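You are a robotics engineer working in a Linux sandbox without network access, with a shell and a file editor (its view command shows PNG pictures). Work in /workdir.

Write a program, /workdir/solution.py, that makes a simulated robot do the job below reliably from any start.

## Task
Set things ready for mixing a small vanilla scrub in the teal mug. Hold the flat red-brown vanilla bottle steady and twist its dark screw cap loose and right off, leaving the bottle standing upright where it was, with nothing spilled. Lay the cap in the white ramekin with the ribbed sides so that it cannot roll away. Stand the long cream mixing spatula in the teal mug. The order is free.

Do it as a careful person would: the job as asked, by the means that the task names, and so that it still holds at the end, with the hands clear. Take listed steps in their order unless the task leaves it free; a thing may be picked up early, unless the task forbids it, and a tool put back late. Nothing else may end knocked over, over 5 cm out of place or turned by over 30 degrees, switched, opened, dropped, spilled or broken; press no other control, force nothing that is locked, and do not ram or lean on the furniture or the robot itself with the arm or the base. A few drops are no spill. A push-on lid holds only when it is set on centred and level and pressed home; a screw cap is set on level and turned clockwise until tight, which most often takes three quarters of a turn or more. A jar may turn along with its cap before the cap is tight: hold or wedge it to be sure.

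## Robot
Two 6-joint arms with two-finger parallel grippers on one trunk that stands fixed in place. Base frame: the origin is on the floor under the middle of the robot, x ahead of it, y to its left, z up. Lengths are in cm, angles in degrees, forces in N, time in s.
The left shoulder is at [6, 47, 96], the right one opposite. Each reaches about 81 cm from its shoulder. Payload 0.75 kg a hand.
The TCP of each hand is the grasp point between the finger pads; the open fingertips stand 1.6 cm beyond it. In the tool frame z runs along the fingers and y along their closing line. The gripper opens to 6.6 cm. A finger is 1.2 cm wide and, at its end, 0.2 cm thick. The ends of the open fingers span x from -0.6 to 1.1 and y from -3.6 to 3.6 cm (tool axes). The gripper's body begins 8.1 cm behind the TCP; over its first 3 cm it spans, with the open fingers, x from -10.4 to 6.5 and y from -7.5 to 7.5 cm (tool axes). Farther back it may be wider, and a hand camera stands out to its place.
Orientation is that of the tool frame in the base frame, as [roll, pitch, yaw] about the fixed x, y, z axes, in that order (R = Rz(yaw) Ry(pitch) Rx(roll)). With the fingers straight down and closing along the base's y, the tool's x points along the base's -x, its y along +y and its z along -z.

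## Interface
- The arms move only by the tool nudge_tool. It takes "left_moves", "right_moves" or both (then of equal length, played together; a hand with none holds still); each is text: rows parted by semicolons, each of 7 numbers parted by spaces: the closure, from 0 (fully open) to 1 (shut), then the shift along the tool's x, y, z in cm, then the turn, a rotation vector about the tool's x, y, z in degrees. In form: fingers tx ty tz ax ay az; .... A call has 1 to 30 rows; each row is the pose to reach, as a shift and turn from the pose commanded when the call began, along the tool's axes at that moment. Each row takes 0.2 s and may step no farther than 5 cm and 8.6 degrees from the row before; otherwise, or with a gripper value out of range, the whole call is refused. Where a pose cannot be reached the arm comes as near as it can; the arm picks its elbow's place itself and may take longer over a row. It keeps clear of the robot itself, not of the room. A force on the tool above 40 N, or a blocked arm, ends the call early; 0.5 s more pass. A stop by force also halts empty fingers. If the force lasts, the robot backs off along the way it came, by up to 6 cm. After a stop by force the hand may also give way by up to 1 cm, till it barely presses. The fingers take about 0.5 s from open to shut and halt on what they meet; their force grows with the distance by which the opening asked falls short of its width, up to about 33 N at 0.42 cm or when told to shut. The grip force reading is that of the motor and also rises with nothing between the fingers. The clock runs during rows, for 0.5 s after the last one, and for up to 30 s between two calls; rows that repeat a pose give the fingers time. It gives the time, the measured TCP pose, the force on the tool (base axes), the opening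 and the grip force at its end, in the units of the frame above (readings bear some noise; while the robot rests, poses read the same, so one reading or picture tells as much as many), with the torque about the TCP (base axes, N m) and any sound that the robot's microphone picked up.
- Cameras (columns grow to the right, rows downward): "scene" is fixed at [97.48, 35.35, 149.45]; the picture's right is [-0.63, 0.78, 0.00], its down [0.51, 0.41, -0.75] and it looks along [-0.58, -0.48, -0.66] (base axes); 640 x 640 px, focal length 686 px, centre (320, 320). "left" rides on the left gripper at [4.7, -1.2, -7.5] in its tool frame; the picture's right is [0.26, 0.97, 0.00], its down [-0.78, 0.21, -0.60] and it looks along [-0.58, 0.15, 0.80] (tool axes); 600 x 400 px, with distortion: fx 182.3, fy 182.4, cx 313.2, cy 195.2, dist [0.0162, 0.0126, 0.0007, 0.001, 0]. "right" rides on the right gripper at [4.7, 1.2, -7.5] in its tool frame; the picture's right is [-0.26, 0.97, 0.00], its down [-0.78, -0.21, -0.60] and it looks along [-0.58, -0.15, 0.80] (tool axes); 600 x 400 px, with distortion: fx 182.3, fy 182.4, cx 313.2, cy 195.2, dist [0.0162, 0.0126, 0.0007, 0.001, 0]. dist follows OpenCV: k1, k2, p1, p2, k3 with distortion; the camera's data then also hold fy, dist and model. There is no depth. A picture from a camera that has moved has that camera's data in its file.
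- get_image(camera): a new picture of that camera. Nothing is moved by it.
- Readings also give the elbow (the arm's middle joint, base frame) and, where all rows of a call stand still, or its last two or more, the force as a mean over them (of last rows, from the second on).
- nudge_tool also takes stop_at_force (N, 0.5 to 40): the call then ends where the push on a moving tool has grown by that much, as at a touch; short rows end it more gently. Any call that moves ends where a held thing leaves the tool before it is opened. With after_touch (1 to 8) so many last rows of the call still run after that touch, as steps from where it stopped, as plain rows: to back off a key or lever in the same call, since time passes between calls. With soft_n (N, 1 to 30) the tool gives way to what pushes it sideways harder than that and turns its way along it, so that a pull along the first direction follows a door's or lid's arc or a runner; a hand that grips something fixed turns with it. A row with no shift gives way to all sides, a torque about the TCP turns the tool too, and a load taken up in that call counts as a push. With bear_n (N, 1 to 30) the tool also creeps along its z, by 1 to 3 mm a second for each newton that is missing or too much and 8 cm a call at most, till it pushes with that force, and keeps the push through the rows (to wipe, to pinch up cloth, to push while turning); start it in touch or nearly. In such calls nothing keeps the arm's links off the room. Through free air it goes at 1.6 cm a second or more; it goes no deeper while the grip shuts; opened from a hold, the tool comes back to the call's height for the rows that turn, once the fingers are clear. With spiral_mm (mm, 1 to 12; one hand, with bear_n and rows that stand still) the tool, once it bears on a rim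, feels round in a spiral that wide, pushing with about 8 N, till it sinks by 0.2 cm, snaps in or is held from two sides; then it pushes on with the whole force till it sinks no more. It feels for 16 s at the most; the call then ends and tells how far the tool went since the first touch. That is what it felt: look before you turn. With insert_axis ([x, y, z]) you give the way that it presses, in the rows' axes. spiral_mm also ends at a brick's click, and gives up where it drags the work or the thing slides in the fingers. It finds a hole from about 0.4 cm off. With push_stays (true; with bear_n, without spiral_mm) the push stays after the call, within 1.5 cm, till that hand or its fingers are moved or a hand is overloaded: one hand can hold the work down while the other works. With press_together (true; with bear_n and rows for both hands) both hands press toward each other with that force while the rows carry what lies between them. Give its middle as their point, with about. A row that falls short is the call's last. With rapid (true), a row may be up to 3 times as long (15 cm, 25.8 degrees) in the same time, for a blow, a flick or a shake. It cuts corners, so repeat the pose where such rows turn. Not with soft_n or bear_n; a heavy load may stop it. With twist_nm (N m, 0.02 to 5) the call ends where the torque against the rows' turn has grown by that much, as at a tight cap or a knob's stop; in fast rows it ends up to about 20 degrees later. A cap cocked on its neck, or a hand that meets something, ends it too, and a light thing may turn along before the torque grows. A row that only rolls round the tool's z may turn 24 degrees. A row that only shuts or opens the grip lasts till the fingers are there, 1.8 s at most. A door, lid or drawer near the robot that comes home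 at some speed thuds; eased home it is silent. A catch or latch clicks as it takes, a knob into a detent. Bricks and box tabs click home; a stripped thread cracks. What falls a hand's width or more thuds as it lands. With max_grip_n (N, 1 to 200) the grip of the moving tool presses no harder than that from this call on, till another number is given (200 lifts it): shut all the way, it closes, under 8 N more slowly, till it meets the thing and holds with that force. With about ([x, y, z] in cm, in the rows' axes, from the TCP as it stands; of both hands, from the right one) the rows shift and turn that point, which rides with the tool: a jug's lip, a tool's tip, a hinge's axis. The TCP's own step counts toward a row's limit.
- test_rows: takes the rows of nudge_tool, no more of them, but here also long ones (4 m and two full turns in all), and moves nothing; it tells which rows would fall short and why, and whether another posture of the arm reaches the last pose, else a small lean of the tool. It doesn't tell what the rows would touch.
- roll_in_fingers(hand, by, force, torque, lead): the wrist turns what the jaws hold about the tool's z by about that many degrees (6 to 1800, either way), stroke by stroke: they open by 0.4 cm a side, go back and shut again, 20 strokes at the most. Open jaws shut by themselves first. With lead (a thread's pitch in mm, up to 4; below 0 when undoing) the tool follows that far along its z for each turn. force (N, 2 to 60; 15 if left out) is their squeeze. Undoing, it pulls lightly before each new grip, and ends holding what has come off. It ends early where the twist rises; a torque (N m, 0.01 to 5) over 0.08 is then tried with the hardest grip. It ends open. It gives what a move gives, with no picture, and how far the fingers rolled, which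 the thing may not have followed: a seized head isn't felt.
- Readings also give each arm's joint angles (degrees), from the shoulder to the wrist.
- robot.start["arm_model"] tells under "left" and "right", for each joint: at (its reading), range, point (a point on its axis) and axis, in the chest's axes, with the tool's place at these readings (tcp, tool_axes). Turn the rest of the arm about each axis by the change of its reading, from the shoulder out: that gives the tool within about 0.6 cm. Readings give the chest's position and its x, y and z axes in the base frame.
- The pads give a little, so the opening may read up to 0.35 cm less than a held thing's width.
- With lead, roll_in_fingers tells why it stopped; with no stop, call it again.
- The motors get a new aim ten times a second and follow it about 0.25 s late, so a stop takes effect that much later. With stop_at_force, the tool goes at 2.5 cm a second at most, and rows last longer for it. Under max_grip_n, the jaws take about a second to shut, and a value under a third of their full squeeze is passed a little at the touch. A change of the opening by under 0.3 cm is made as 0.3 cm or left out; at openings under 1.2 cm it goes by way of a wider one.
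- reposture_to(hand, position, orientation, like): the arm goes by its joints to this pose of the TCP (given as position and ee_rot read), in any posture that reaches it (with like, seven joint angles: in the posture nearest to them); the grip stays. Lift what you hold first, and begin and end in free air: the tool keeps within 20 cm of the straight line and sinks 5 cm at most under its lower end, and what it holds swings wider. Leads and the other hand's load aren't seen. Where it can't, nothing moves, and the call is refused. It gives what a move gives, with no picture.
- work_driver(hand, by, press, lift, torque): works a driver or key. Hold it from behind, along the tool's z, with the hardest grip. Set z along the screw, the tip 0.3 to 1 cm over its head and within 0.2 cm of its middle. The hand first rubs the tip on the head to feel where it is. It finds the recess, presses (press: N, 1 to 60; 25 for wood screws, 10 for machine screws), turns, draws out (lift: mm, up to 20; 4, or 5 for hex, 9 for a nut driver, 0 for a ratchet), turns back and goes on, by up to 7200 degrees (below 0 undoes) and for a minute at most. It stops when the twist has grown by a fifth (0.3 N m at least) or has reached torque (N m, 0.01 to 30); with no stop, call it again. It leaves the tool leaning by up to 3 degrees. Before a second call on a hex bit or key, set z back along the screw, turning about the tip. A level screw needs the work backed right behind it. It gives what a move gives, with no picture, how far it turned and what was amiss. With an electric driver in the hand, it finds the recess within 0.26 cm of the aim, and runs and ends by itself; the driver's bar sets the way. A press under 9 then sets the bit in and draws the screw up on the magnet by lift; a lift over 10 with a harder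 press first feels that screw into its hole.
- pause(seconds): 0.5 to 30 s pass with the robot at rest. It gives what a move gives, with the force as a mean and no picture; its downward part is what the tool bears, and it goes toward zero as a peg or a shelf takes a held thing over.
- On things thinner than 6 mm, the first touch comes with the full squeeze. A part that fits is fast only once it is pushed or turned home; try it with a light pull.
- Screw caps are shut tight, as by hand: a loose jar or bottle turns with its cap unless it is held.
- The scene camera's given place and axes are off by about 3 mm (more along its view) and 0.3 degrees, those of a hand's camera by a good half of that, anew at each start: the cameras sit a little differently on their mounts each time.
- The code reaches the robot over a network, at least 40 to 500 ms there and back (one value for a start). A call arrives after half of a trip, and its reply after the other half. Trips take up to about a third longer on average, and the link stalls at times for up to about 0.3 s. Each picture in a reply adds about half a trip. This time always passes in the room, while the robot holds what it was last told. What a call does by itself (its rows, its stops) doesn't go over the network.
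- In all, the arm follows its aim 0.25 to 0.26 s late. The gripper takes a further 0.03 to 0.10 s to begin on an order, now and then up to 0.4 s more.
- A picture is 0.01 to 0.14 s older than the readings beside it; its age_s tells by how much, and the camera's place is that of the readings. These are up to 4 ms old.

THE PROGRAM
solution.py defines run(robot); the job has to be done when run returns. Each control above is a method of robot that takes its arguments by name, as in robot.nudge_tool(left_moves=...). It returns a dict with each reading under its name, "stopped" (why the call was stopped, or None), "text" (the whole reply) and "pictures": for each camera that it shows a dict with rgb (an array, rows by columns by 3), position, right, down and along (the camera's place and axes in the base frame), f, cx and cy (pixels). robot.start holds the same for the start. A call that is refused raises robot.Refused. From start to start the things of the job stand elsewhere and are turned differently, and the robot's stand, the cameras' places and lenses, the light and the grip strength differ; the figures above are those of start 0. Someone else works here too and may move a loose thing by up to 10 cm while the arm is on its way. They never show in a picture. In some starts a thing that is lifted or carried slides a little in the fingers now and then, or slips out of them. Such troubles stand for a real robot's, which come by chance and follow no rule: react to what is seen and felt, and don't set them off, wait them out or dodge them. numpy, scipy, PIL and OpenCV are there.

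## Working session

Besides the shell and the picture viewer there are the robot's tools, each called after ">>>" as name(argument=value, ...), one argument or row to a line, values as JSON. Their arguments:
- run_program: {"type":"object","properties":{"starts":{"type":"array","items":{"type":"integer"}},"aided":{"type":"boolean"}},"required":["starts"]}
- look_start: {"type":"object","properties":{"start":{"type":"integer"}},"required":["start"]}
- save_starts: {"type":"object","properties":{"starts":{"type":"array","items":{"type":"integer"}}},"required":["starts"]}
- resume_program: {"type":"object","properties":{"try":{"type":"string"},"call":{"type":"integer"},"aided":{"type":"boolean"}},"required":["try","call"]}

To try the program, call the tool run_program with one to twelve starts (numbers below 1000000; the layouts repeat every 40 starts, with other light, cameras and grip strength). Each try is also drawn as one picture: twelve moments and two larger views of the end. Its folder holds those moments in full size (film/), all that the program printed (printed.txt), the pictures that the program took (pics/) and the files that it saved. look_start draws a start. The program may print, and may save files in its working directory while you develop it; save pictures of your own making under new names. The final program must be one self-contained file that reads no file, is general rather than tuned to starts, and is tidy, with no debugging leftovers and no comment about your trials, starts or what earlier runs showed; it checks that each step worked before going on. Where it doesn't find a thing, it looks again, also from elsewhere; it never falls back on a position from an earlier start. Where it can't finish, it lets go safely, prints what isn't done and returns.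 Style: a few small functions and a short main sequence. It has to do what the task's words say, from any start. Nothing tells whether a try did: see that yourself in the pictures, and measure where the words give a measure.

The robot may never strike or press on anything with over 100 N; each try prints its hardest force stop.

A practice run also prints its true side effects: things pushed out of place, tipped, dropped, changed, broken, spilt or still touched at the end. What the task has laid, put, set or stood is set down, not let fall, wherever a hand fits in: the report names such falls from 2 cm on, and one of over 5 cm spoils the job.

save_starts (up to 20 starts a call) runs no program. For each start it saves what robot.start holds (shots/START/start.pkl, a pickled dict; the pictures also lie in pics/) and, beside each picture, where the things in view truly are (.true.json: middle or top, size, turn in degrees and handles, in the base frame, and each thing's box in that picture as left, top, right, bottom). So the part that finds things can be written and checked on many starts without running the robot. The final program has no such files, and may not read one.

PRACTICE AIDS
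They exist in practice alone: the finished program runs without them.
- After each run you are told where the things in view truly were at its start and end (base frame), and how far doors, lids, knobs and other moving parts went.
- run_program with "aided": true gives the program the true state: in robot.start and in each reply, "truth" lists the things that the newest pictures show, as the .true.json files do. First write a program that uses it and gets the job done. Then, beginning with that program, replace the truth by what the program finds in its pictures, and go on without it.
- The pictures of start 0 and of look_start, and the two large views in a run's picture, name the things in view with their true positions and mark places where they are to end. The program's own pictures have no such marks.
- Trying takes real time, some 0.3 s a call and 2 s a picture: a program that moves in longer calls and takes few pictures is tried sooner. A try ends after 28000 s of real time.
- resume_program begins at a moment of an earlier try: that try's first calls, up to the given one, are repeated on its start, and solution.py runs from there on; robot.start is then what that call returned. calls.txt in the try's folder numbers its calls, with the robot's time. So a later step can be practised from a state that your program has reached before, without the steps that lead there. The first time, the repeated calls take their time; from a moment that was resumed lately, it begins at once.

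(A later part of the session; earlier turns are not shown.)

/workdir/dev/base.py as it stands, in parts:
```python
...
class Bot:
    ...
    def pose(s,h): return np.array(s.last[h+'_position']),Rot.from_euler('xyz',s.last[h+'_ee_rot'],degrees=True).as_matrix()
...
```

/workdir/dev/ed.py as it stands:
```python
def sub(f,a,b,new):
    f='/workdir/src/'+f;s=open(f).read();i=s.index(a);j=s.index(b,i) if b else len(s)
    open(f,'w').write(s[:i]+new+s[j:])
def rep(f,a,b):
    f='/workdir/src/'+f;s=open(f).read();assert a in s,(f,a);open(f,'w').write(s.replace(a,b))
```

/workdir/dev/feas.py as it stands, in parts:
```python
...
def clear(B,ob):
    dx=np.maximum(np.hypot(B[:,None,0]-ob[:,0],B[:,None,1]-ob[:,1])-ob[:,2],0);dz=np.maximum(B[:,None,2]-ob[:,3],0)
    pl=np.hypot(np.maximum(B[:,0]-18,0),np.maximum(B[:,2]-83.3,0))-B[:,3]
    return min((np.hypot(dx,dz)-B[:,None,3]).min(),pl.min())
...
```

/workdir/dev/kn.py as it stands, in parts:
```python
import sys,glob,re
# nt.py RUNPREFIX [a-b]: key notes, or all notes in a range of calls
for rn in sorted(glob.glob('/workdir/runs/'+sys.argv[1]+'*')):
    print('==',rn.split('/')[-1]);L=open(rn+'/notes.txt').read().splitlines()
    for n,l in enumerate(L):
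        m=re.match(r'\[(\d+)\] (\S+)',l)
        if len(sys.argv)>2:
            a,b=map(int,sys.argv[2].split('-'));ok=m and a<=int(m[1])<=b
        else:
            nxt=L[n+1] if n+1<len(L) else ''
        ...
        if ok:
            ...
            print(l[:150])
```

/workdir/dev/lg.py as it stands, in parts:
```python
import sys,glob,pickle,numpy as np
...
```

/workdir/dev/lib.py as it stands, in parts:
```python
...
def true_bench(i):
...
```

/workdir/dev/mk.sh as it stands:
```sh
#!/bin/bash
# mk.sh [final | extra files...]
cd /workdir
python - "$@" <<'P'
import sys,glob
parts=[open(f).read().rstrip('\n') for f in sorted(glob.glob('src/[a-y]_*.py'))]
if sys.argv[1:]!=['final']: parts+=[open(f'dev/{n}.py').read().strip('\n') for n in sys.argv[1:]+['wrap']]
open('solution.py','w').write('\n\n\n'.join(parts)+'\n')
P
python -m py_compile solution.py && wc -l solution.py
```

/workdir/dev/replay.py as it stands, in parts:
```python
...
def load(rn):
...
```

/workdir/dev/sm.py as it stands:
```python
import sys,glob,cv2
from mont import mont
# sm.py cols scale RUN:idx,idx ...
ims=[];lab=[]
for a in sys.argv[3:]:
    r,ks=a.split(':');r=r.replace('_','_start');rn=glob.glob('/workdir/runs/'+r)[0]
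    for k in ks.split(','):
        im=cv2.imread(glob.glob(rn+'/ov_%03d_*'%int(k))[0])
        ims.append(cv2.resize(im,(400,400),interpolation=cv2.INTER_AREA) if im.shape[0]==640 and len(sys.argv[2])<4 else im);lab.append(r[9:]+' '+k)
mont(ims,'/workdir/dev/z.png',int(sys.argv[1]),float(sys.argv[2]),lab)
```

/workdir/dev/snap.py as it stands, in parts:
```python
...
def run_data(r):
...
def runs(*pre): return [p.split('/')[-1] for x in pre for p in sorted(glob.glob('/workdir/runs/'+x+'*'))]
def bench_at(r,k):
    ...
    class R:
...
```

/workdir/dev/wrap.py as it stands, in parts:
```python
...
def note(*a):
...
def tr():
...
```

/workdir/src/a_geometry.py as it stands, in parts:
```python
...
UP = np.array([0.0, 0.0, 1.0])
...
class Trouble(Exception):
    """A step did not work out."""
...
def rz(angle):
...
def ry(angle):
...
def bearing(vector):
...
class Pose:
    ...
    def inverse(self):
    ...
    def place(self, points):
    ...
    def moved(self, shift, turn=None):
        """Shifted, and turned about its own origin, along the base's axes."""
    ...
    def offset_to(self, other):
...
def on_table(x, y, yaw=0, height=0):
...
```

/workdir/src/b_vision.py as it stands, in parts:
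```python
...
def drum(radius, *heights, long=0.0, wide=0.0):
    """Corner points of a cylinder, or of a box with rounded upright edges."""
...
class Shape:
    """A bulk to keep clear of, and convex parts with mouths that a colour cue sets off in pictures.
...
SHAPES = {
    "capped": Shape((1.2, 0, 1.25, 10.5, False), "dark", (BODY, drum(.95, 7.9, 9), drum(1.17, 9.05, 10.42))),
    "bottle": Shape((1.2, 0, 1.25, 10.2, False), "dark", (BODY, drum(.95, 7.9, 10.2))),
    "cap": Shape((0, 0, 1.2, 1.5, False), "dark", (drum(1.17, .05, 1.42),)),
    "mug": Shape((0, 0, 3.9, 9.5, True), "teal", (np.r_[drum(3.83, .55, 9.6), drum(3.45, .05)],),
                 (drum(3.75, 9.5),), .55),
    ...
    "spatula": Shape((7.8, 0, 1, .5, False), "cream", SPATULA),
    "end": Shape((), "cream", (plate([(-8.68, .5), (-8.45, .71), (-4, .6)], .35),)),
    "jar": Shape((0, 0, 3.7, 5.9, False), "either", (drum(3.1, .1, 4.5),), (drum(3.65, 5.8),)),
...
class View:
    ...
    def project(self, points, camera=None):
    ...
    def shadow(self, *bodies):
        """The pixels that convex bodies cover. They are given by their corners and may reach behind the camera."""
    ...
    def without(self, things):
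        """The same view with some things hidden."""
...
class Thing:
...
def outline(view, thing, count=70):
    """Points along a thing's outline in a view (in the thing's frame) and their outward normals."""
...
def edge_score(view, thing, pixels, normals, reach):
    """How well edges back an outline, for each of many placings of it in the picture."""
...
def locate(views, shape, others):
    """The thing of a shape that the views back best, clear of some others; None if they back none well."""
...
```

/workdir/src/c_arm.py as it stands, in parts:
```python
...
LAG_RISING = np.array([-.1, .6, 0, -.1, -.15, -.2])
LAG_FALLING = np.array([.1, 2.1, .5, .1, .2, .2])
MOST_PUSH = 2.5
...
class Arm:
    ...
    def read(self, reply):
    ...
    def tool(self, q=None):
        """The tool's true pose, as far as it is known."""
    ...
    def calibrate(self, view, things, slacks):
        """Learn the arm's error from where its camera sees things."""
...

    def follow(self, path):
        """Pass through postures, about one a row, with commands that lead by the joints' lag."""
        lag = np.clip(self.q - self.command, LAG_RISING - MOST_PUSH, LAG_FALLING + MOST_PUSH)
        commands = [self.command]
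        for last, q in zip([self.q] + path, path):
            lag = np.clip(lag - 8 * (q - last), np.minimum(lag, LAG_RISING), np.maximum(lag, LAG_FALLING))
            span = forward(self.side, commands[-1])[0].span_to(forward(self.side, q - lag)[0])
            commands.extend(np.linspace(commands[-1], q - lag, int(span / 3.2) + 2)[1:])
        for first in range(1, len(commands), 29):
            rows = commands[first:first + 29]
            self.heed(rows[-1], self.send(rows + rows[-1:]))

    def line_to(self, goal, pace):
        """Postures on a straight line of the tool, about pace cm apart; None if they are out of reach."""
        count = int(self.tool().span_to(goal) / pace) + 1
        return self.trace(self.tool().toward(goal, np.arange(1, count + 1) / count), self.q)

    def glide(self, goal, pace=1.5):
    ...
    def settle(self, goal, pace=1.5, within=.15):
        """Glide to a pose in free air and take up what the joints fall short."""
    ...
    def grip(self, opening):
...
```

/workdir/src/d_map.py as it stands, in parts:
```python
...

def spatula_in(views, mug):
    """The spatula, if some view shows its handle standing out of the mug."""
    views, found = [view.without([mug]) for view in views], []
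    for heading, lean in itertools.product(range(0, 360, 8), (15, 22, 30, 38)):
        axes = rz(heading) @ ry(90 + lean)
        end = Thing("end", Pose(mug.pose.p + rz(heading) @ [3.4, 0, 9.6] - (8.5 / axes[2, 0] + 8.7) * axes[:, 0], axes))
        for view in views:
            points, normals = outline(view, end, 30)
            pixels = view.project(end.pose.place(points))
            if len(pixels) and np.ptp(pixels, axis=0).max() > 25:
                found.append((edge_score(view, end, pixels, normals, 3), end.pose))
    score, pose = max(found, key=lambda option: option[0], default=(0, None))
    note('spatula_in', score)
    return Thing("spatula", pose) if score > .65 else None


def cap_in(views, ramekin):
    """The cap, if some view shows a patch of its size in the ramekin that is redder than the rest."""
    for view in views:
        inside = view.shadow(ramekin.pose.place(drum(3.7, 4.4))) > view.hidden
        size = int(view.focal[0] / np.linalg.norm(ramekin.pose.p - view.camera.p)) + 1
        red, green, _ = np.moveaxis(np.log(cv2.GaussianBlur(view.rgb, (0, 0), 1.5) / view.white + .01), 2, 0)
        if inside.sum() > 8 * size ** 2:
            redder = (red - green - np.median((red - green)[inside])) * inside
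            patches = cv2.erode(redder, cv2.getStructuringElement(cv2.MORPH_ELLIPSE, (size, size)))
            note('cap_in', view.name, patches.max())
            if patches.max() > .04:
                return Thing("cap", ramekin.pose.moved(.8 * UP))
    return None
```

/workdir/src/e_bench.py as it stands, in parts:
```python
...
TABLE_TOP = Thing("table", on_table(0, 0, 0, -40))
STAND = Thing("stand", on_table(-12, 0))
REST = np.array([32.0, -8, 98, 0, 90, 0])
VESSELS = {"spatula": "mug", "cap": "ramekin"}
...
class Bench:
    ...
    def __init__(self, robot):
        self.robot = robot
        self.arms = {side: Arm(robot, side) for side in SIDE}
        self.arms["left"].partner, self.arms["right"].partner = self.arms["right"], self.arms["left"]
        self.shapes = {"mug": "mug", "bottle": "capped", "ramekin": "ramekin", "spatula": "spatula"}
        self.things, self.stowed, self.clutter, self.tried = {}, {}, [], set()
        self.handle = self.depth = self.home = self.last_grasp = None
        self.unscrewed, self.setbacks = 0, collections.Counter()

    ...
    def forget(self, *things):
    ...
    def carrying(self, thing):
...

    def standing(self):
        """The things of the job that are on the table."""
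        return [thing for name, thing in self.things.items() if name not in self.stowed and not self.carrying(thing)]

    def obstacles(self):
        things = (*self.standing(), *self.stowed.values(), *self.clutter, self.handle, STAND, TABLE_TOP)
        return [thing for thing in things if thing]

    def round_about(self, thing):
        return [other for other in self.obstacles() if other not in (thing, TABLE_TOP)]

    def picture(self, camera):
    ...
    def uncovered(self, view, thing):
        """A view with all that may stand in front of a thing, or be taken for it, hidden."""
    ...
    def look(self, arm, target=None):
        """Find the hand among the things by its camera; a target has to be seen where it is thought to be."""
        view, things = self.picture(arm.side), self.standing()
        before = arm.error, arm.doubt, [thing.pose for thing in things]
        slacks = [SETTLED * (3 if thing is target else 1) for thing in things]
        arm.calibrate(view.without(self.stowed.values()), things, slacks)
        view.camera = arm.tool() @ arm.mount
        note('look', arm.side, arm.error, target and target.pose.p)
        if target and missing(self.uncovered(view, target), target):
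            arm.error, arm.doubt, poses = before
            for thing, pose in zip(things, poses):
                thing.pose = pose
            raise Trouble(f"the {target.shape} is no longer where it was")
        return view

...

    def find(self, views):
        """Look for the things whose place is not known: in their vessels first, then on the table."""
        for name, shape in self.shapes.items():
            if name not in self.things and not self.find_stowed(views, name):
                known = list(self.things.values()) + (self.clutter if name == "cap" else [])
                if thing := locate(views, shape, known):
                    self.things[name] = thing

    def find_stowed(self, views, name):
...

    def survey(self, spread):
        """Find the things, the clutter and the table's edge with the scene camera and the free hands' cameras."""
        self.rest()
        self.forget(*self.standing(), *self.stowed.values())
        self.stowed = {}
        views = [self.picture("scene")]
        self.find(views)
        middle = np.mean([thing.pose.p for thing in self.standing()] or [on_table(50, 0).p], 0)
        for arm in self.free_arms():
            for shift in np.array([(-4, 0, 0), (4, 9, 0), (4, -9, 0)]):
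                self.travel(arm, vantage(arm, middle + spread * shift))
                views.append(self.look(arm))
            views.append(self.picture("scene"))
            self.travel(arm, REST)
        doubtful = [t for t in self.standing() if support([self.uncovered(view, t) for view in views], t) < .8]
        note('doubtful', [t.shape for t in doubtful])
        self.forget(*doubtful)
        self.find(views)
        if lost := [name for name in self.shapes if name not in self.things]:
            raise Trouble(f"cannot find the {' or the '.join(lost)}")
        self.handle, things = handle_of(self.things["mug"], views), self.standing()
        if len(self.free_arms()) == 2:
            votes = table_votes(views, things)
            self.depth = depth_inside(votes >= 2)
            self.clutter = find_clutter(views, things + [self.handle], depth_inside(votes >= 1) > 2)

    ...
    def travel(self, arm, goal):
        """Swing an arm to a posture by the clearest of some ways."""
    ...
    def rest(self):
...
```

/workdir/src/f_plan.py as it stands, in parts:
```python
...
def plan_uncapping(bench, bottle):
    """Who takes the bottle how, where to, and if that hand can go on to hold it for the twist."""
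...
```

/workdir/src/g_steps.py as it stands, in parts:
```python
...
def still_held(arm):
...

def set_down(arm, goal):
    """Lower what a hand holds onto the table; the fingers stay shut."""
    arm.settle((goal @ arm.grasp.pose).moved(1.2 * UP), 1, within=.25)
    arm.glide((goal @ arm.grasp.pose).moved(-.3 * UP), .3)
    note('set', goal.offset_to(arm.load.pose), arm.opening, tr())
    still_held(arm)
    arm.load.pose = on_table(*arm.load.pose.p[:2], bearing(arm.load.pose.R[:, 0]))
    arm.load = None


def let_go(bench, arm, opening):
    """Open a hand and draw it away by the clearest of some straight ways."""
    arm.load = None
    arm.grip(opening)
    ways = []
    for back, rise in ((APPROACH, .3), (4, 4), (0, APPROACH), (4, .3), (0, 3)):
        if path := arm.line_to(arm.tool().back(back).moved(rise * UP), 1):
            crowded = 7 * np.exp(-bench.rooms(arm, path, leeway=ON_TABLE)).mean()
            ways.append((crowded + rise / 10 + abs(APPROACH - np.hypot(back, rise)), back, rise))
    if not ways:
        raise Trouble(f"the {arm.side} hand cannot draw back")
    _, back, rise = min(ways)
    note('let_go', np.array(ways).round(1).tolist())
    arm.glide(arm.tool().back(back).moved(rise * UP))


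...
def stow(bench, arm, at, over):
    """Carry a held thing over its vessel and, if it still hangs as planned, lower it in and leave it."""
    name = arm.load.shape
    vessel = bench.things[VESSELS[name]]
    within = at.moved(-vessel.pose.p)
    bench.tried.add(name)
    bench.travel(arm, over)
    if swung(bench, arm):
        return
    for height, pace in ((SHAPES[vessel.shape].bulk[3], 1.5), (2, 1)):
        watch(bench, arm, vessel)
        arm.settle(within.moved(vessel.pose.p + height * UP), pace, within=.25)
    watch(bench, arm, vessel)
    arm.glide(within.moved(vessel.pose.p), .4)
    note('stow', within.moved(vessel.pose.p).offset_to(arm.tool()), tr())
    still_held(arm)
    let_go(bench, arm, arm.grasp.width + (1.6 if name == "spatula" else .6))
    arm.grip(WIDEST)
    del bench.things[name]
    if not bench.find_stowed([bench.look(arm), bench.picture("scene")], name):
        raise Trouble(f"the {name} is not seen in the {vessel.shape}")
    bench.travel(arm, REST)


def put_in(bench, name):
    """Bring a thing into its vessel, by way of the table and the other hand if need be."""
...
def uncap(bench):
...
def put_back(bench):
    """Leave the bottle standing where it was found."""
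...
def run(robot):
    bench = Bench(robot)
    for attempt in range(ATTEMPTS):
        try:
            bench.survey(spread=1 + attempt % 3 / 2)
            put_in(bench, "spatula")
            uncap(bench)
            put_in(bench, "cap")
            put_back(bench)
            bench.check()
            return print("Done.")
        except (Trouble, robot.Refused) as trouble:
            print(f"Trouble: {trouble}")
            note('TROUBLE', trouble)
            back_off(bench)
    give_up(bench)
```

View /workdir/runs/023_start43/film.png

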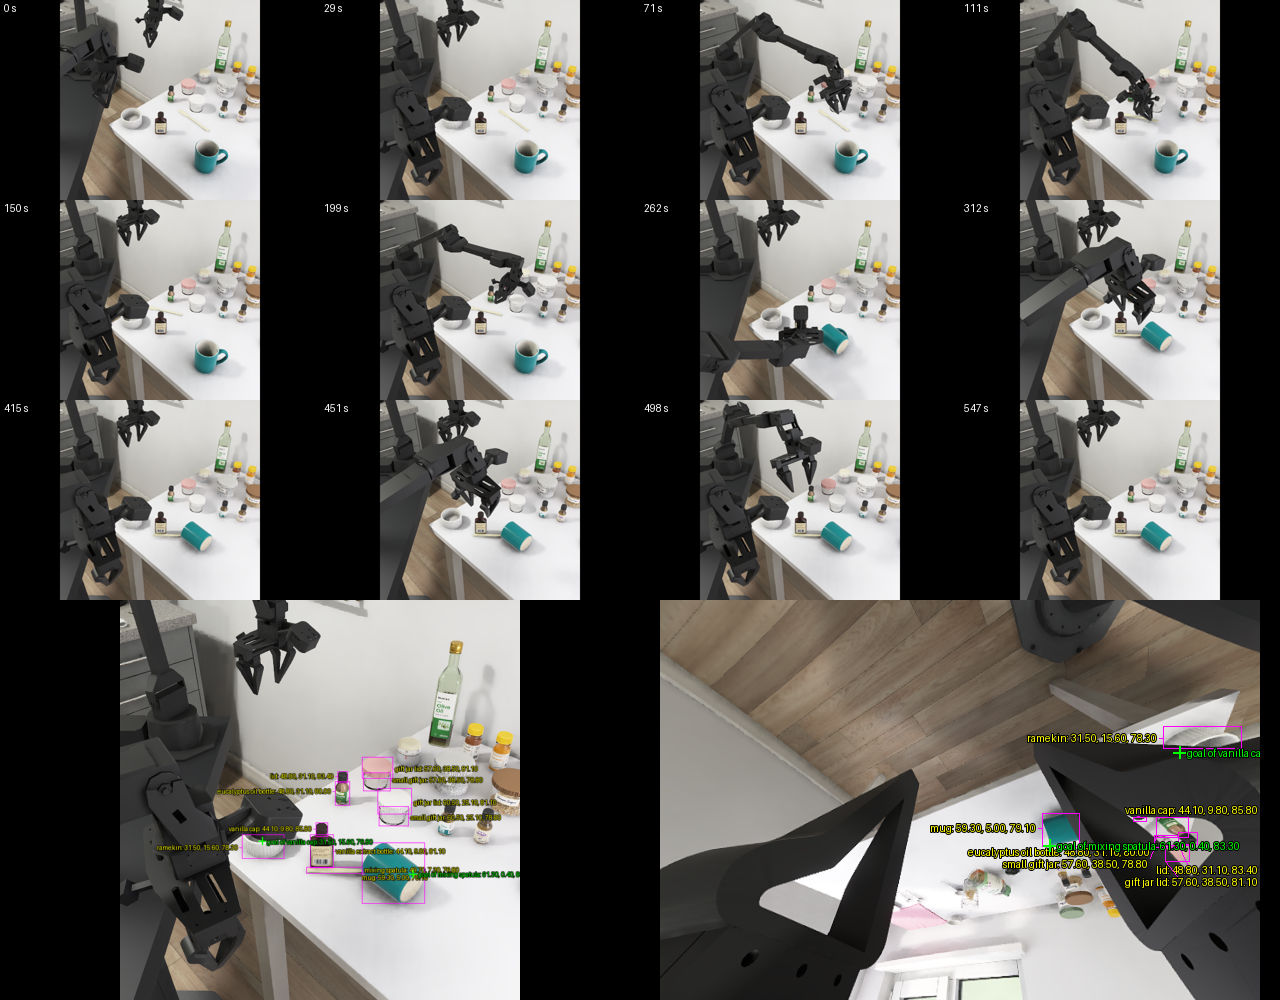

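```bash
cd /workdir/dev; cat > q2.py <<'E'
from snap import *
import sys
r=sys.argv[1];L,S=run_data(r);a,b=map(int,sys.argv[2].split('-'));names=sys.argv[3].split(',')
for k in range(a,b+1):
    n,kw,o=L[k];T={t['name']:t for t in o.get('truth',[])}
    if n=='get_image' or 'refused' in o: continue
    h='left' if 'left_moves' in kw or kw.get('hand')=='left' else 'right'
    print(k,n[:5],h[0],np.round(o[h+'_position'],1).tolist(),np.round(o[h+'_ee_rot']).astype(int).tolist(),'w%.1f'%o[h+'_grip_width'],*['%s %s y%.0f t%s'%(x[:3],t['centre'],t['yaw'],t.get('tilt')) for x in names for m,t in T.items() if m.endswith(x)])
E
python q2.py 023_43 118-141 spatula,mug; python kn.py 023_start43 112-137 x | grep -v "check\|missing" | cut -c1-130; python sm.py 3 1.00 023_43:128,129,134,135,141
```

```text
118 repos l [56.1, -4.2, 101.1] [-162, 81, -180] w1.1 spa [59.0, -6.4, 96.8] y-26 t100 mug [61.8, -6.6, 80.7] y-2 t0
124 nudge l [56.0, -4.3, 100.4] [-160, 81, -177] w1.1 spa [58.9, -6.5, 96.0] y-29 t100 mug [61.8, -6.6, 80.7] y-2 t0
127 nudge l [56.1, -4.4, 92.8] [-161, 82, -178] w1.1 spa [58.9, -6.5, 88.0] y-26 t100 mug [61.8, -6.6, 80.7] y-2 t0
130 nudge l [56.0, -4.4, 90.9] [-162, 82, -180] w1.1 spa [58.9, -6.4, 86.1] y-24 t100 mug [61.8, -6.6, 80.7] y-2 t0
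131 nudge l [56.1, -4.5, 90.9] [-162, 82, -179] w2.7 spa [58.2, -5.9, 83.8] y-17 t126 mug [61.8, -6.6, 80.7] y-2 t0
132 nudge l [49.7, -2.0, 91.6] [-167, 82, 176] w2.7 spa [58.2, -5.9, 83.8] y-17 t126 mug [61.8, -6.6, 80.7] y-2 t0
133 nudge l [49.6, -2.0, 91.7] [-167, 82, 176] w6.6 spa [58.2, -5.9, 83.8] y-17 t126 mug [61.8, -6.6, 80.7] y-2 t0
136 nudge l [32.9, 30.5, 107.3] [180, 1, 148] w6.6 spa [58.2, -5.9, 83.8] y-17 t126 mug [61.8, -6.6, 80.7] y-2 t0
137 repos l [32.8, 30.6, 107.2] [180, 1, 148] w6.6 spa [58.2, -5.9, 83.8] y-17 t126 mug [61.8, -6.6, 80.7] y-2 t0
138 nudge r [32.5, -30.6, 107.4] [-180, 1, -148] w6.6 spa [58.2, -5.9, 83.8] y-17 t126 mug [61.8, -6.6, 80.7] y-2 t0
139 nudge r [45.3, 2.9, 83.9] [-179, 60, -89] w6.6 spa [49.9, 5.7, 77.5] y-16 t155 mug [58.0, 3.6, 79.6] y42 t88
140 repos r [45.2, 2.9, 83.9] [-179, 60, -89] w6.6 spa [49.7, 7.3, 76.8] y-5 t176 mug [59.3, 5.0, 79.1] y42 t89
== 023_start43
[115] hanging [-6. 0.] 0.13 [732. 5610. 26.] [777. 5611. 165.]
[115] put_in 3.8 inf None
[118] swing left [-0.09 0.08 -0.02 0.12 0.16 -0.12]
[121] hanging [0. 0.] 0.00 [437. 5579. 462.] [437. 5579. 462.]
[123] look left [-0.32 0.85 -0.3 -0.47 3.04 -2.74 1.53 -0.67 0.25 -0.01 0.54 0.03] None
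[126] look left [-0.32 0.85 -0.3 -0.47 3.04 -2.74 1.53 -0.67 0.25 -0.01 0.54 0.03] None
[129] look left [-0.32 0.9 -0.32 -0.4 3.16 -2.67 1.56 -0.68 0.17 -0.06 0.58 -0.04] None
[130] stow [-0.04 0.08 -0.3 0.27 0.14 -0.07] ext [44.1, 9.8, 81.1] -178.0 pat [58.9, -6.4, 86.1] -24.0
[131] let_go [[0.9, 7.0, 0.3], [3.8, 4.0, 4.0], [5.4, 0.0, 7.0], [4.6, 4.0, 0.3], [10.9, 0.0, 3.0]]
[134] look left [-0.33 0.91 -0.28 -0.64 3. -2.38 1.81 -0.85 0.56 -0.88 0.05 -0.27] None
[135] spatula_in 0.7273861
[137] swing left [-0.2 -1.2 0. -0.5 0.1 0.3]
[137] plan_uncapping 35.3 'right', 4.6, 60.0, [0., 0., 0.], True
```

View /workdir/dev/z.png

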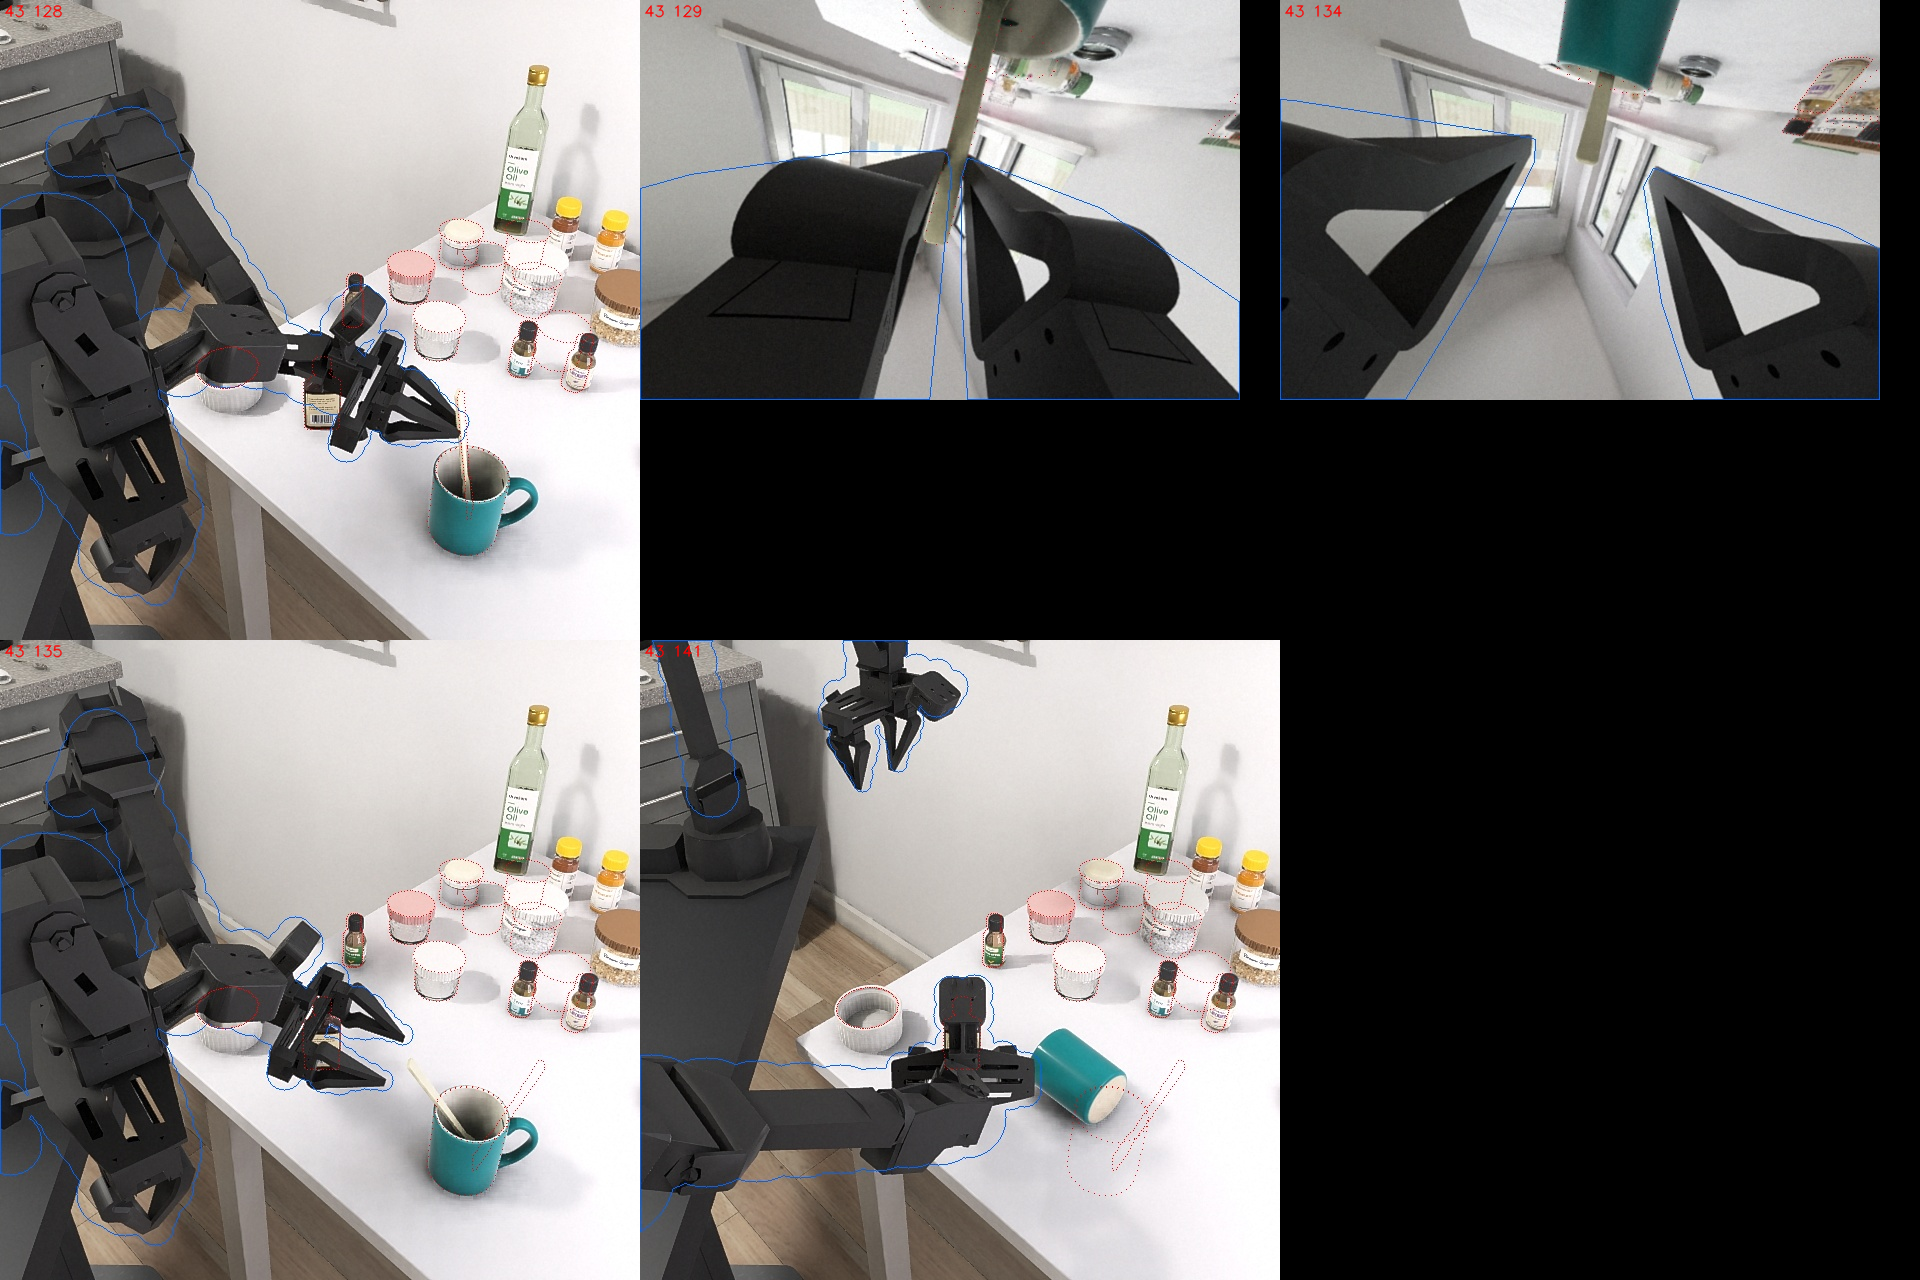

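```bash
cd /workdir/dev; cat > p6.py <<'E'
from lib import *
import lib
SHAPES['fan']=Shape((0,0,7.3,6,False))
mode=sys.argv[1]
for i in range(40):
    b=true_bench(i);T=b.things;out=[];t=time.time()
    lib.note=lambda *a:out.append(a[0].split()[-1])
    if mode=='fan': T['spatula']=b.stowed['spatula']=Thing('fan',T['mug'].pose.moved(11.5*UP))
    if mode=='none': del T['spatula']
    try: h,g,site,ready=plan_uncapping(b,T['bottle'])
    except Trouble: pass
    print(i,*out,flush=True)
E
python p6.py fan > /tmp/a.txt 2>&1 & python p6.py table > /tmp/b.txt 2>&1; wait; python p6.py none > /tmp/c.txt; paste /tmp/c.txt /tmp/a.txt /tmp/b.txt | awk '{printf "%s: %d %s %s | ", $1,$2,$4=="inf"?"inf":int($4),$6=="inf"?"inf":int($6)} NR%5==0{print ""}'
```

```text
Still running in the background as job /tmp/bash_jobs.1000/988bb44e665c (pid 7416).
```

```bash
wc -l /tmp/a.txt /tmp/b.txt /tmp/c.txt; paste /tmp/c.txt /tmp/a.txt /tmp/b.txt | awk '{printf "%s: %d %s %s | ", $1,$2,$4=="inf"?"inf":int($4),$6=="inf"?"inf":int($6)} NR%5==0{print ""}'; uptime
```

```text
 40 /tmp/a.txt
 40 /tmp/b.txt
 22 /tmp/c.txt
102 total
0: 49 49 49 | 1: 67 72 67 | 2: 116 130 116 | 3: 35 51 35 | 4: 139 145 139 | 
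5: 138 138 143 | 6: 98 108 99 | 7: 58 64 58 | 8: 55 148 55 | 9: 160 160 166 | 
10: 139 142 147 | 11: 114 136 121 | 12: 167 168 176 | 13: 51 116 51 | 14: 17 17 17 | 
15: 64 81 64 | 16: 55 105 55 | 17: 30 41 33 | 18: 36 36 36 | 19: 131 131 131 | 
20: 20 32 20 | 21: 125 125 140 | 22: 171 170 0 | 23: 77 75 0 | 24: 95 66 0 | 
25: 120 108 0 | 26: 135 130 0 | 27: 213 147 0 | 28: 199 105 0 | 29: 149 149 0 | 
30: 173 21 0 | 31: 99 89 0 | 32: 98 98 0 | 33: 31 31 0 | 34: 55 52 0 | 
35: 160 148 0 | 36: 141 59 0 | 37: 45 45 0 | 38: 108 109 0 | 39: 128 119 0 | 
 09:34:36 up 15:12,  0 users,  load average: 1.00, 1.08, 1.13
```

```bash
kill -- -$(cat /tmp/bash_jobs.1000/988bb44e665c/pid); cd /workdir/dev; python q2.py 023_72 103-122 'extract bottle'; python kn.py 023_start72 104-119 x | grep -v "check\|missing" | cut -c1-130; python lg.py 023_start72 109-118 right
```

```text
103 nudge r [47.4, -3.1, 80.0] [176, 59, -161] w5.5 ext [48.9, -2.9, 81.1] y23 t0
104 nudge r [47.4, -3.2, 80.0] [176, 60, -160] w5.5 ext [48.9, -2.9, 81.1] y23 t0
105 nudge r [47.4, -3.2, 80.0] [176, 60, -160] w5.5 ext [48.9, -2.9, 81.1] y23 t0
107 nudge r [47.4, -3.3, 80.2] [176, 60, -163] w5.5 ext [48.9, -2.9, 81.1] y23 t0
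108 nudge r [47.4, -3.1, 80.2] [176, 60, -162] w5.5 ext [48.9, -2.9, 81.1] y23 t0
109 nudge r [47.4, -3.1, 80.1] [176, 60, -162] w2.5 ext [48.9, -3.0, 81.1] y23 t0
110 nudge r [47.2, -3.0, 80.9] [177, 60, -161] w2.5 ext [48.8, -2.9, 81.9] y23 t1
111 nudge r [47.3, -3.0, 81.6] [176, 60, -162] w2.5 ext [48.9, -2.9, 82.5] y23 t0
112 nudge r [40.3, -4.3, 81.8] [178, 60, -130] w2.5 ext [41.5, -3.3, 81.1] y51 t1
113 nudge r [40.5, -4.2, 81.8] [176, 60, -131] w2.5 ext [41.7, -3.2, 81.1] y51 t1
114 nudge r [40.6, -4.2, 81.8] [176, 60, -132] w2.5 ext [41.7, -3.2, 81.1] y51 t1
115 nudge r [40.6, -4.1, 81.8] [177, 60, -131] w2.5 ext [41.7, -3.1, 81.1] y51 t1
116 nudge r [40.5, -4.1, 81.7] [177, 60, -130] w2.5 ext [41.7, -3.1, 81.1] y51 t1
117 nudge r [41.0, -3.7, 81.6] [176, 62, -131] w2.5 ext [42.1, -2.7, 81.1] y52 t0
118 nudge r [41.8, -2.7, 81.6] [177, 63, -130] w2.5 ext [42.9, -1.7, 81.1] y52 t0
119 nudge l [32.4, 30.5, 107.7] [-180, 1, 148] w6.6 ext [43.0, -1.7, 81.1] y52 t0
120 nudge r [40.9, -3.8, 77.6] [178, 57, -130] w3.9 ext [43.0, -1.7, 81.1] y52 t0
121 nudge r [37.2, -8.6, 81.5] [178, 57, -129] w4.0 ext [43.0, -1.7, 81.1] y52 t0
122 nudge r [37.2, -8.6, 81.5] [178, 57, -129] w6.5 ext [43.0, -1.7, 81.1] y52 t0
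== 023_start72
[106] look right [-0.13 0.09 0.35 0.29 -0.82 -2.64 -0.24 -0.54 0.1 0.61 0.28 0.27] [48.46 -3.67 76. ]
[108] at [-0.04 0.05 0.06 -0.26 -0.24 0.27]
[109] took capped 2.47 [0.04 0.14 0.11 -0.1 -0.28 0.16] ext [48.9, -3.0, 81.1] 23.0 cap [48.9, -3.0, 85.8] 23.0 pat [69.6, -21.5, 
[116] unsettled right [-0.15 -0.21 -0.58 -0.51 0.75 -0.06] [0.22 -1.36 -0.35 0.74 -0.75 0.28]
[117] set [0.7 0.8 1.77 2.34 -1.6 0.19] 2.47 ext [42.1, -2.7, 81.1] 52.0 cap [42.1, -2.7, 85.8] 52.0 pat [69.6, -21.5, 83.9] -126.
[118] TROUBLE no way to turn the cap
109 nudge_ r t178 | r [47.4, -3.1, 80.1] q[56, 46, 94, 66, -32, -42] w2.47 
110 nudge_ r t180 | r [47.2, -3.0, 80.9] q[56, 44, 94, 68, -31, -44] w2.47 
111 nudge_ r t181 | r [47.3, -3.0, 81.6] q[56, 44, 94, 69, -31, -45] w2.47 
112 nudge_ r t185 | r [40.3, -4.3, 81.8] q[50, 34, 114, -5, -28, 4] w2.47 
113 nudge_ r t186 | r [40.5, -4.2, 81.8] q[50, 35, 114, -6, -28, 6] w2.47 
114 nudge_ r t187 | r [40.6, -4.2, 81.8] q[50, 35, 114, -5, -28, 5] w2.47 
115 nudge_ r t188 | r [40.6, -4.1, 81.8] q[50, 35, 114, -5, -29, 5] w2.47 
116 nudge_ r t189 | r [40.5, -4.1, 81.7] q[50, 35, 114, -5, -29, 4] w2.47 
117 nudge_ r t191 | r [41.0, -3.7, 81.6] q[50, 36, 113, -6, -31, 5] w2.47 
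118 nudge_ r t194 | r [41.8, -2.7, 81.6] q[50, 38, 110, -5, -30, 5] w2.47 
```

```bash
cd /workdir/dev; cat > s1.py <<'E'
from snap import *
import lib
out=[];lib.note=lambda *a:out.append(a[1])
P=[];N=[]
for r in runs('020','022','023'):
    L,S=run_data(r);row=[];n=0
    for k,s in S.items():
        if 'mug' not in s['things']: continue
        A={}
        for j in range(k+1):
            for t in L[j][2].get('truth',[]): A[t['name']]=t
        c=np.array(A['mixing spatula']['centre']);inside=abs(c[2]-83.9)<.25 and np.linalg.norm(c[:2]-A['mug']['centre'][:2])<6
        if not inside and (c[2]>77 or k%5): continue
        if inside:
            n+=1
            if n>6: continue
        b,_=bench_at(r,k);cam=L[k][1]['camera']
        if cam!='scene': b.arms[cam].error=S[min([j for j in S if j>k],default=k)]['arms'][cam]['error']
        b.things.pop('spatula',None) if inside else 0
        spatula_in([b.uncovered(b.picture(cam),b.things['mug'])],b.things['mug'])
        (row if inside else N).append('%s%.2f'%(cam[0],out[-1]) if inside else out[-1])
    print(r,*row,flush=True)
print(len(N),np.percentile(N,[50,90,97,99,100]))
E
time python s1.py
```

```text
020_start42
020_start43
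020_start45 r0.85 s0.72 s0.75 r0.00 r0.00 r0.00
020_start46 l0.88 s0.91 s0.90 r0.16 r0.14 r0.06
020_start68
020_start79 l0.36 s0.88 s0.81 r0.04 r0.05 r0.06
022_start42 l0.88 s0.21 s0.18 l0.16 l0.24 l0.24
022_start43
022_start68 l0.38 s0.73 s0.72 l0.51 l0.48 l0.50
022_start69
022_start72
022_start79 l0.20 s0.85 s0.86 r0.04 r0.02 r0.06
023_start43 l0.70 s0.72
023_start52 r0.43 s0.76 s0.79 r0.00 r0.00 r0.00
023_start65 r0.87 s0.31 s0.29 l0.20 l0.60 l0.29
023_start69 r0.76 s0.79 s0.79 r0.00 r0.00 r0.00
023_start72 r0.91 s0.74 s0.76 r0.00 r0.00 r0.00
023_start79 l0.37 s0.72 s0.65 r0.00 r0.00 r0.00
94 [0.05 0.19 0.27 0.41 0.41]
real	0m25.798s
user	0m23.491s
sys	0m2.538s
```

```bash
cd /workdir/dev; cat > e.py <<'E'
from ed import *
sub('d_map.py','def spatula_in(','def cap_in(','''def spatula_in(view, mug):
    """Tell if a view shows the spatula's handle standing out of the mug."""
    view, scores = view.without([mug]), [0]
    for heading, lean in itertools.product(range(0, 360, 8), (15, 22, 30, 38)):
        axes = rz(heading) @ ry(90 + lean)
        rim = mug.pose.p + rz(heading) @ [3.4, 0, 9.6]
        end = Thing("end", Pose(rim - (8.5 / axes[2, 0] + 8.7) * axes[:, 0], axes))
        points, normals = outline(view, end, 30)
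        pixels = view.project(end.pose.place(points))
        if len(pixels) and np.ptp(pixels, axis=0).max() > 25:
            scores.append(edge_score(view, end, pixels, normals, 3))
    note('spatula_in', view.name, max(scores))
    return max(scores) > .58


''')
sub('d_map.py','def cap_in(',None,'''def cap_in(view, ramekin):
    """Tell if a view shows a patch of the cap's size in the ramekin that is redder than the rest."""
    inside = view.shadow(ramekin.pose.place(drum(3.7, 4.4))) > view.hidden
    size = int(view.focal[0] / np.linalg.norm(ramekin.pose.p - view.camera.p)) + 1
    if inside.sum() < 8 * size ** 2:
        return False
    red, green, _ = np.moveaxis(np.log(cv2.GaussianBlur(view.rgb, (0, 0), 1.5) / view.white + .01), 2, 0)
    redder = (red - green - np.median((red - green)[inside])) * inside
    patches = cv2.erode(redder, cv2.getStructuringElement(cv2.MORPH_ELLIPSE, (size, size)))
    note('cap_in', view.name, patches.max())
    return patches.max() > .04
''')
rep('b_vision.py','''    "end": Shape(''','''    "any lean": Shape((0, 0, 7.3, 6, False)),
    "end": Shape(''')
rep('e_bench.py','''        self.things, self.stowed, self.clutter, self.tried = {}, {}, [], set()''','''        self.things, self.clutter, self.stowed, self.tried = {}, [], set(), set()''')
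sub('e_bench.py','    def standing(self):','    def round_about','''    def standing(self):
        """The things of the job that are on the table."""
        return [thing for thing in self.things.values() if not self.carrying(thing)]

    def obstacles(self):
        things = [*self.standing(), *self.clutter, self.handle, STAND, TABLE_TOP]
        if "spatula" in self.stowed and self.handle:
            things.append(Thing("any lean", self.handle.pose @ Pose(np.array([-5.7, 0, 11.5]), np.eye(3))))
        return [thing for thing in things if thing]

''')
rep('e_bench.py','arm.calibrate(view.without(self.stowed.values()), things, slacks)','arm.calibrate(view, things, slacks)')
sub('e_bench.py','    def find(self, views):','    def survey(','''    def unknown(self):
        return [name for name in self.shapes if name not in self.things and name not in self.stowed]

    def in_vessel(self, views, name):
        """Tell if a thing that has been carried toward its vessel is seen in it."""
        vessel, shown = self.things.get(VESSELS.get(name)), spatula_in if name == "spatula" else cap_in
        return name in self.tried and vessel and any(shown(self.uncovered(view, vessel), vessel) for view in views)

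    def find(self, views):
        """Look for the things whose place is not known: in their vessels first, then on the table."""
        for name in self.unknown():
            others = list(self.things.values()) + (self.clutter if name == "cap" else [])
            if self.in_vessel(views, name):
                self.stowed.add(name)
            elif thing := locate(views, self.shapes[name], others):
                self.things[name] = thing

''')
rep('e_bench.py','''        self.forget(*self.standing(), *self.stowed.values())
        self.stowed = {}
''','''        self.forget(*self.standing())
        self.stowed.clear()
''')
rep('e_bench.py','''        if lost := [name for name in self.shapes if name not in self.things]:
            raise Trouble(f"cannot find the {' or the '.join(lost)}")''','''        if self.unknown():
            raise Trouble(f"cannot find the {' or the '.join(self.unknown())}")''')
rep('g_steps.py','''    del bench.things[name]
    if not bench.find_stowed([bench.look(arm), bench.picture("scene")], name):
''','''    del bench.things[name]
    bench.stowed.add(name)
    if not bench.in_vessel([bench.look(arm), bench.picture("scene")], name):
''')
rep('g_steps.py','''            put_in(bench, "spatula")
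            uncap(bench)
            put_in(bench, "cap")
            put_back(bench)
''','''            if "cap" not in bench.stowed:
                uncap(bench)
                put_in(bench, "cap")
                put_back(bench)
            put_in(bench, "spatula")
            put_back(bench)
''')
rep('c_arm.py','''    def follow(self, path):
        """Pass through postures, about one a row, with commands that lead by the joints' lag."""
        lag = np.clip(self.q - self.command, LAG_RISING - MOST_PUSH, LAG_FALLING + MOST_PUSH)''','''    def follow(self, path, push=MOST_PUSH):
        """Pass through postures, about one a row, with commands that lead by the joints' lag and keep some push."""
        lag = np.clip(self.q - self.command, LAG_RISING - push, LAG_FALLING + push)''')
rep('c_arm.py','''    def line_to(self''','''    def relax(self):
        self.follow([self.q], push=0)

    def line_to(self''')
sub('g_steps.py','def set_down(','def let_go(','''def set_down(arm, goal):
    """Lower what a hand holds till the table bears it; the fingers stay shut."""
    at = goal @ arm.grasp.pose
    arm.settle(at.moved(max(arm.tool().p[2] - at.p[2], 1.2) * UP), 1, within=.25)
    for height in (1.2, .4, -.3):
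        arm.glide(at.moved(height * UP), .4)
        if arm.tool().p[2] - at.p[2] - height > .6:
            break
    note('set', goal.offset_to(arm.load.pose), arm.opening, tr())
    arm.relax()
    still_held(arm)
    arm.load.pose = on_table(*arm.load.pose.p[:2], bearing(arm.load.pose.R[:, 0]))
    arm.load, arm.grasp = None, replace(arm.grasp, pose=arm.load.pose.inverse() @ arm.tool())


''')
rep('g_steps.py','''    arm.load = None
    arm.grip(opening)
''','''    arm.load = None
    arm.relax()
    arm.grip(opening)
''')
E
python e.py; grep -n "stowed" ../src/*.py wrap.py snap.py; grep -n "set_down" ../src/*.py
```

```text
../src/e_bench.py:18:        self.things, self.clutter, self.stowed, self.tried = {}, [], set(), set()
../src/e_bench.py:41:        if "spatula" in self.stowed and self.handle:
../src/e_bench.py:95:        return [name for name in self.shapes if name not in self.things and name not in self.stowed]
../src/e_bench.py:107:                self.stowed.add(name)
../src/e_bench.py:115:        self.stowed.clear()
../src/g_steps.py:157:    bench.stowed.add(name)
../src/g_steps.py:166:        if name in bench.stowed:
../src/g_steps.py:349:    undone = [f"the {name} is not in the {vessel}" for name, vessel in VESSELS.items() if name not in bench.stowed]
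../src/g_steps.py:358:            if "cap" not in bench.stowed:
wrap.py:66:        stowed=list(b.stowed), clutter=[T(t) for t in b.clutter], handle=T(b.handle), depth=b.depth, shapes=dict(b.shapes), tried=set(b.tried),
snap.py:10:    b.things={n:T(t) for n,t in s['things'].items()};b.stowed={n:b.things[n] for n in s['stowed'] if n in b.things};b.clutter=[T(t) for t in s['clutter']]
../src/g_steps.py:64:def set_down(arm, goal):
../src/g_steps.py:125:    set_down(arm, plan[0])
../src/g_steps.py:200:    set_down(arm, goal)
../src/g_steps.py:334:                    set_down(arm, on_table(*arm.load.pose.p[:2], bearing(arm.load.pose.R[:, 0])))
```

```bash
cd /workdir/dev; cat > e.py <<'E'
from ed import *
rep('g_steps.py','''    arm.settle(at.moved(max(arm.tool().p[2] - at.p[2], 1.2) * UP), 1, within=.25)
    for height in (1.2, .4, -.3):
        arm.glide(at.moved(height * UP), .4)
        if arm.tool().p[2] - at.p[2] - height > .6:
            break
''','''    for height in (1.2, .4, -.3):
        before = arm.tool().p[2] - at.p[2]
        arm.glide(at.moved(height * UP), .4)
        if arm.tool().p[2] - at.p[2] > max(height + .6, before - .3):
            break
''')
rep('g_steps.py','''    if not bench.in_vessel([bench.look(arm), bench.picture("scene")], name):
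        raise Trouble(f"the {name} is not seen in the {vessel.shape}")
    bench.travel(arm, REST)
''','''    views = [bench.look(arm), bench.picture("scene")]
    bench.travel(arm, REST)
    if not bench.in_vessel(views, name):
        bench.stowed.remove(name)
        raise Trouble(f"the {name} is not seen in the {vessel.shape}")
''')
rep('e_bench.py','''        if "spatula" in self.stowed and self.handle:
            things.append(Thing("any lean", self.handle.pose @ Pose(np.array([-5.7, 0, 11.5]), np.eye(3))))''','''        if "spatula" in self.stowed and "mug" in self.things:
            things.append(Thing("any lean", self.things["mug"].pose.moved(11.5 * UP)))''')
s=open('snap.py').read().replace("b.stowed={n:b.things[n] for n in s['stowed'] if n in b.things}","b.stowed=set(s['stowed'])");open('snap.py','w').write(s)
s=open('p1.py').read();i=s.index('    axes=rz');j=s.index('    try:');open('p1.py','w').write(s[:i]+s[j:])
E
python e.py; cd ..; bash dev/mk.sh
```

```text
1711 solution.py
```

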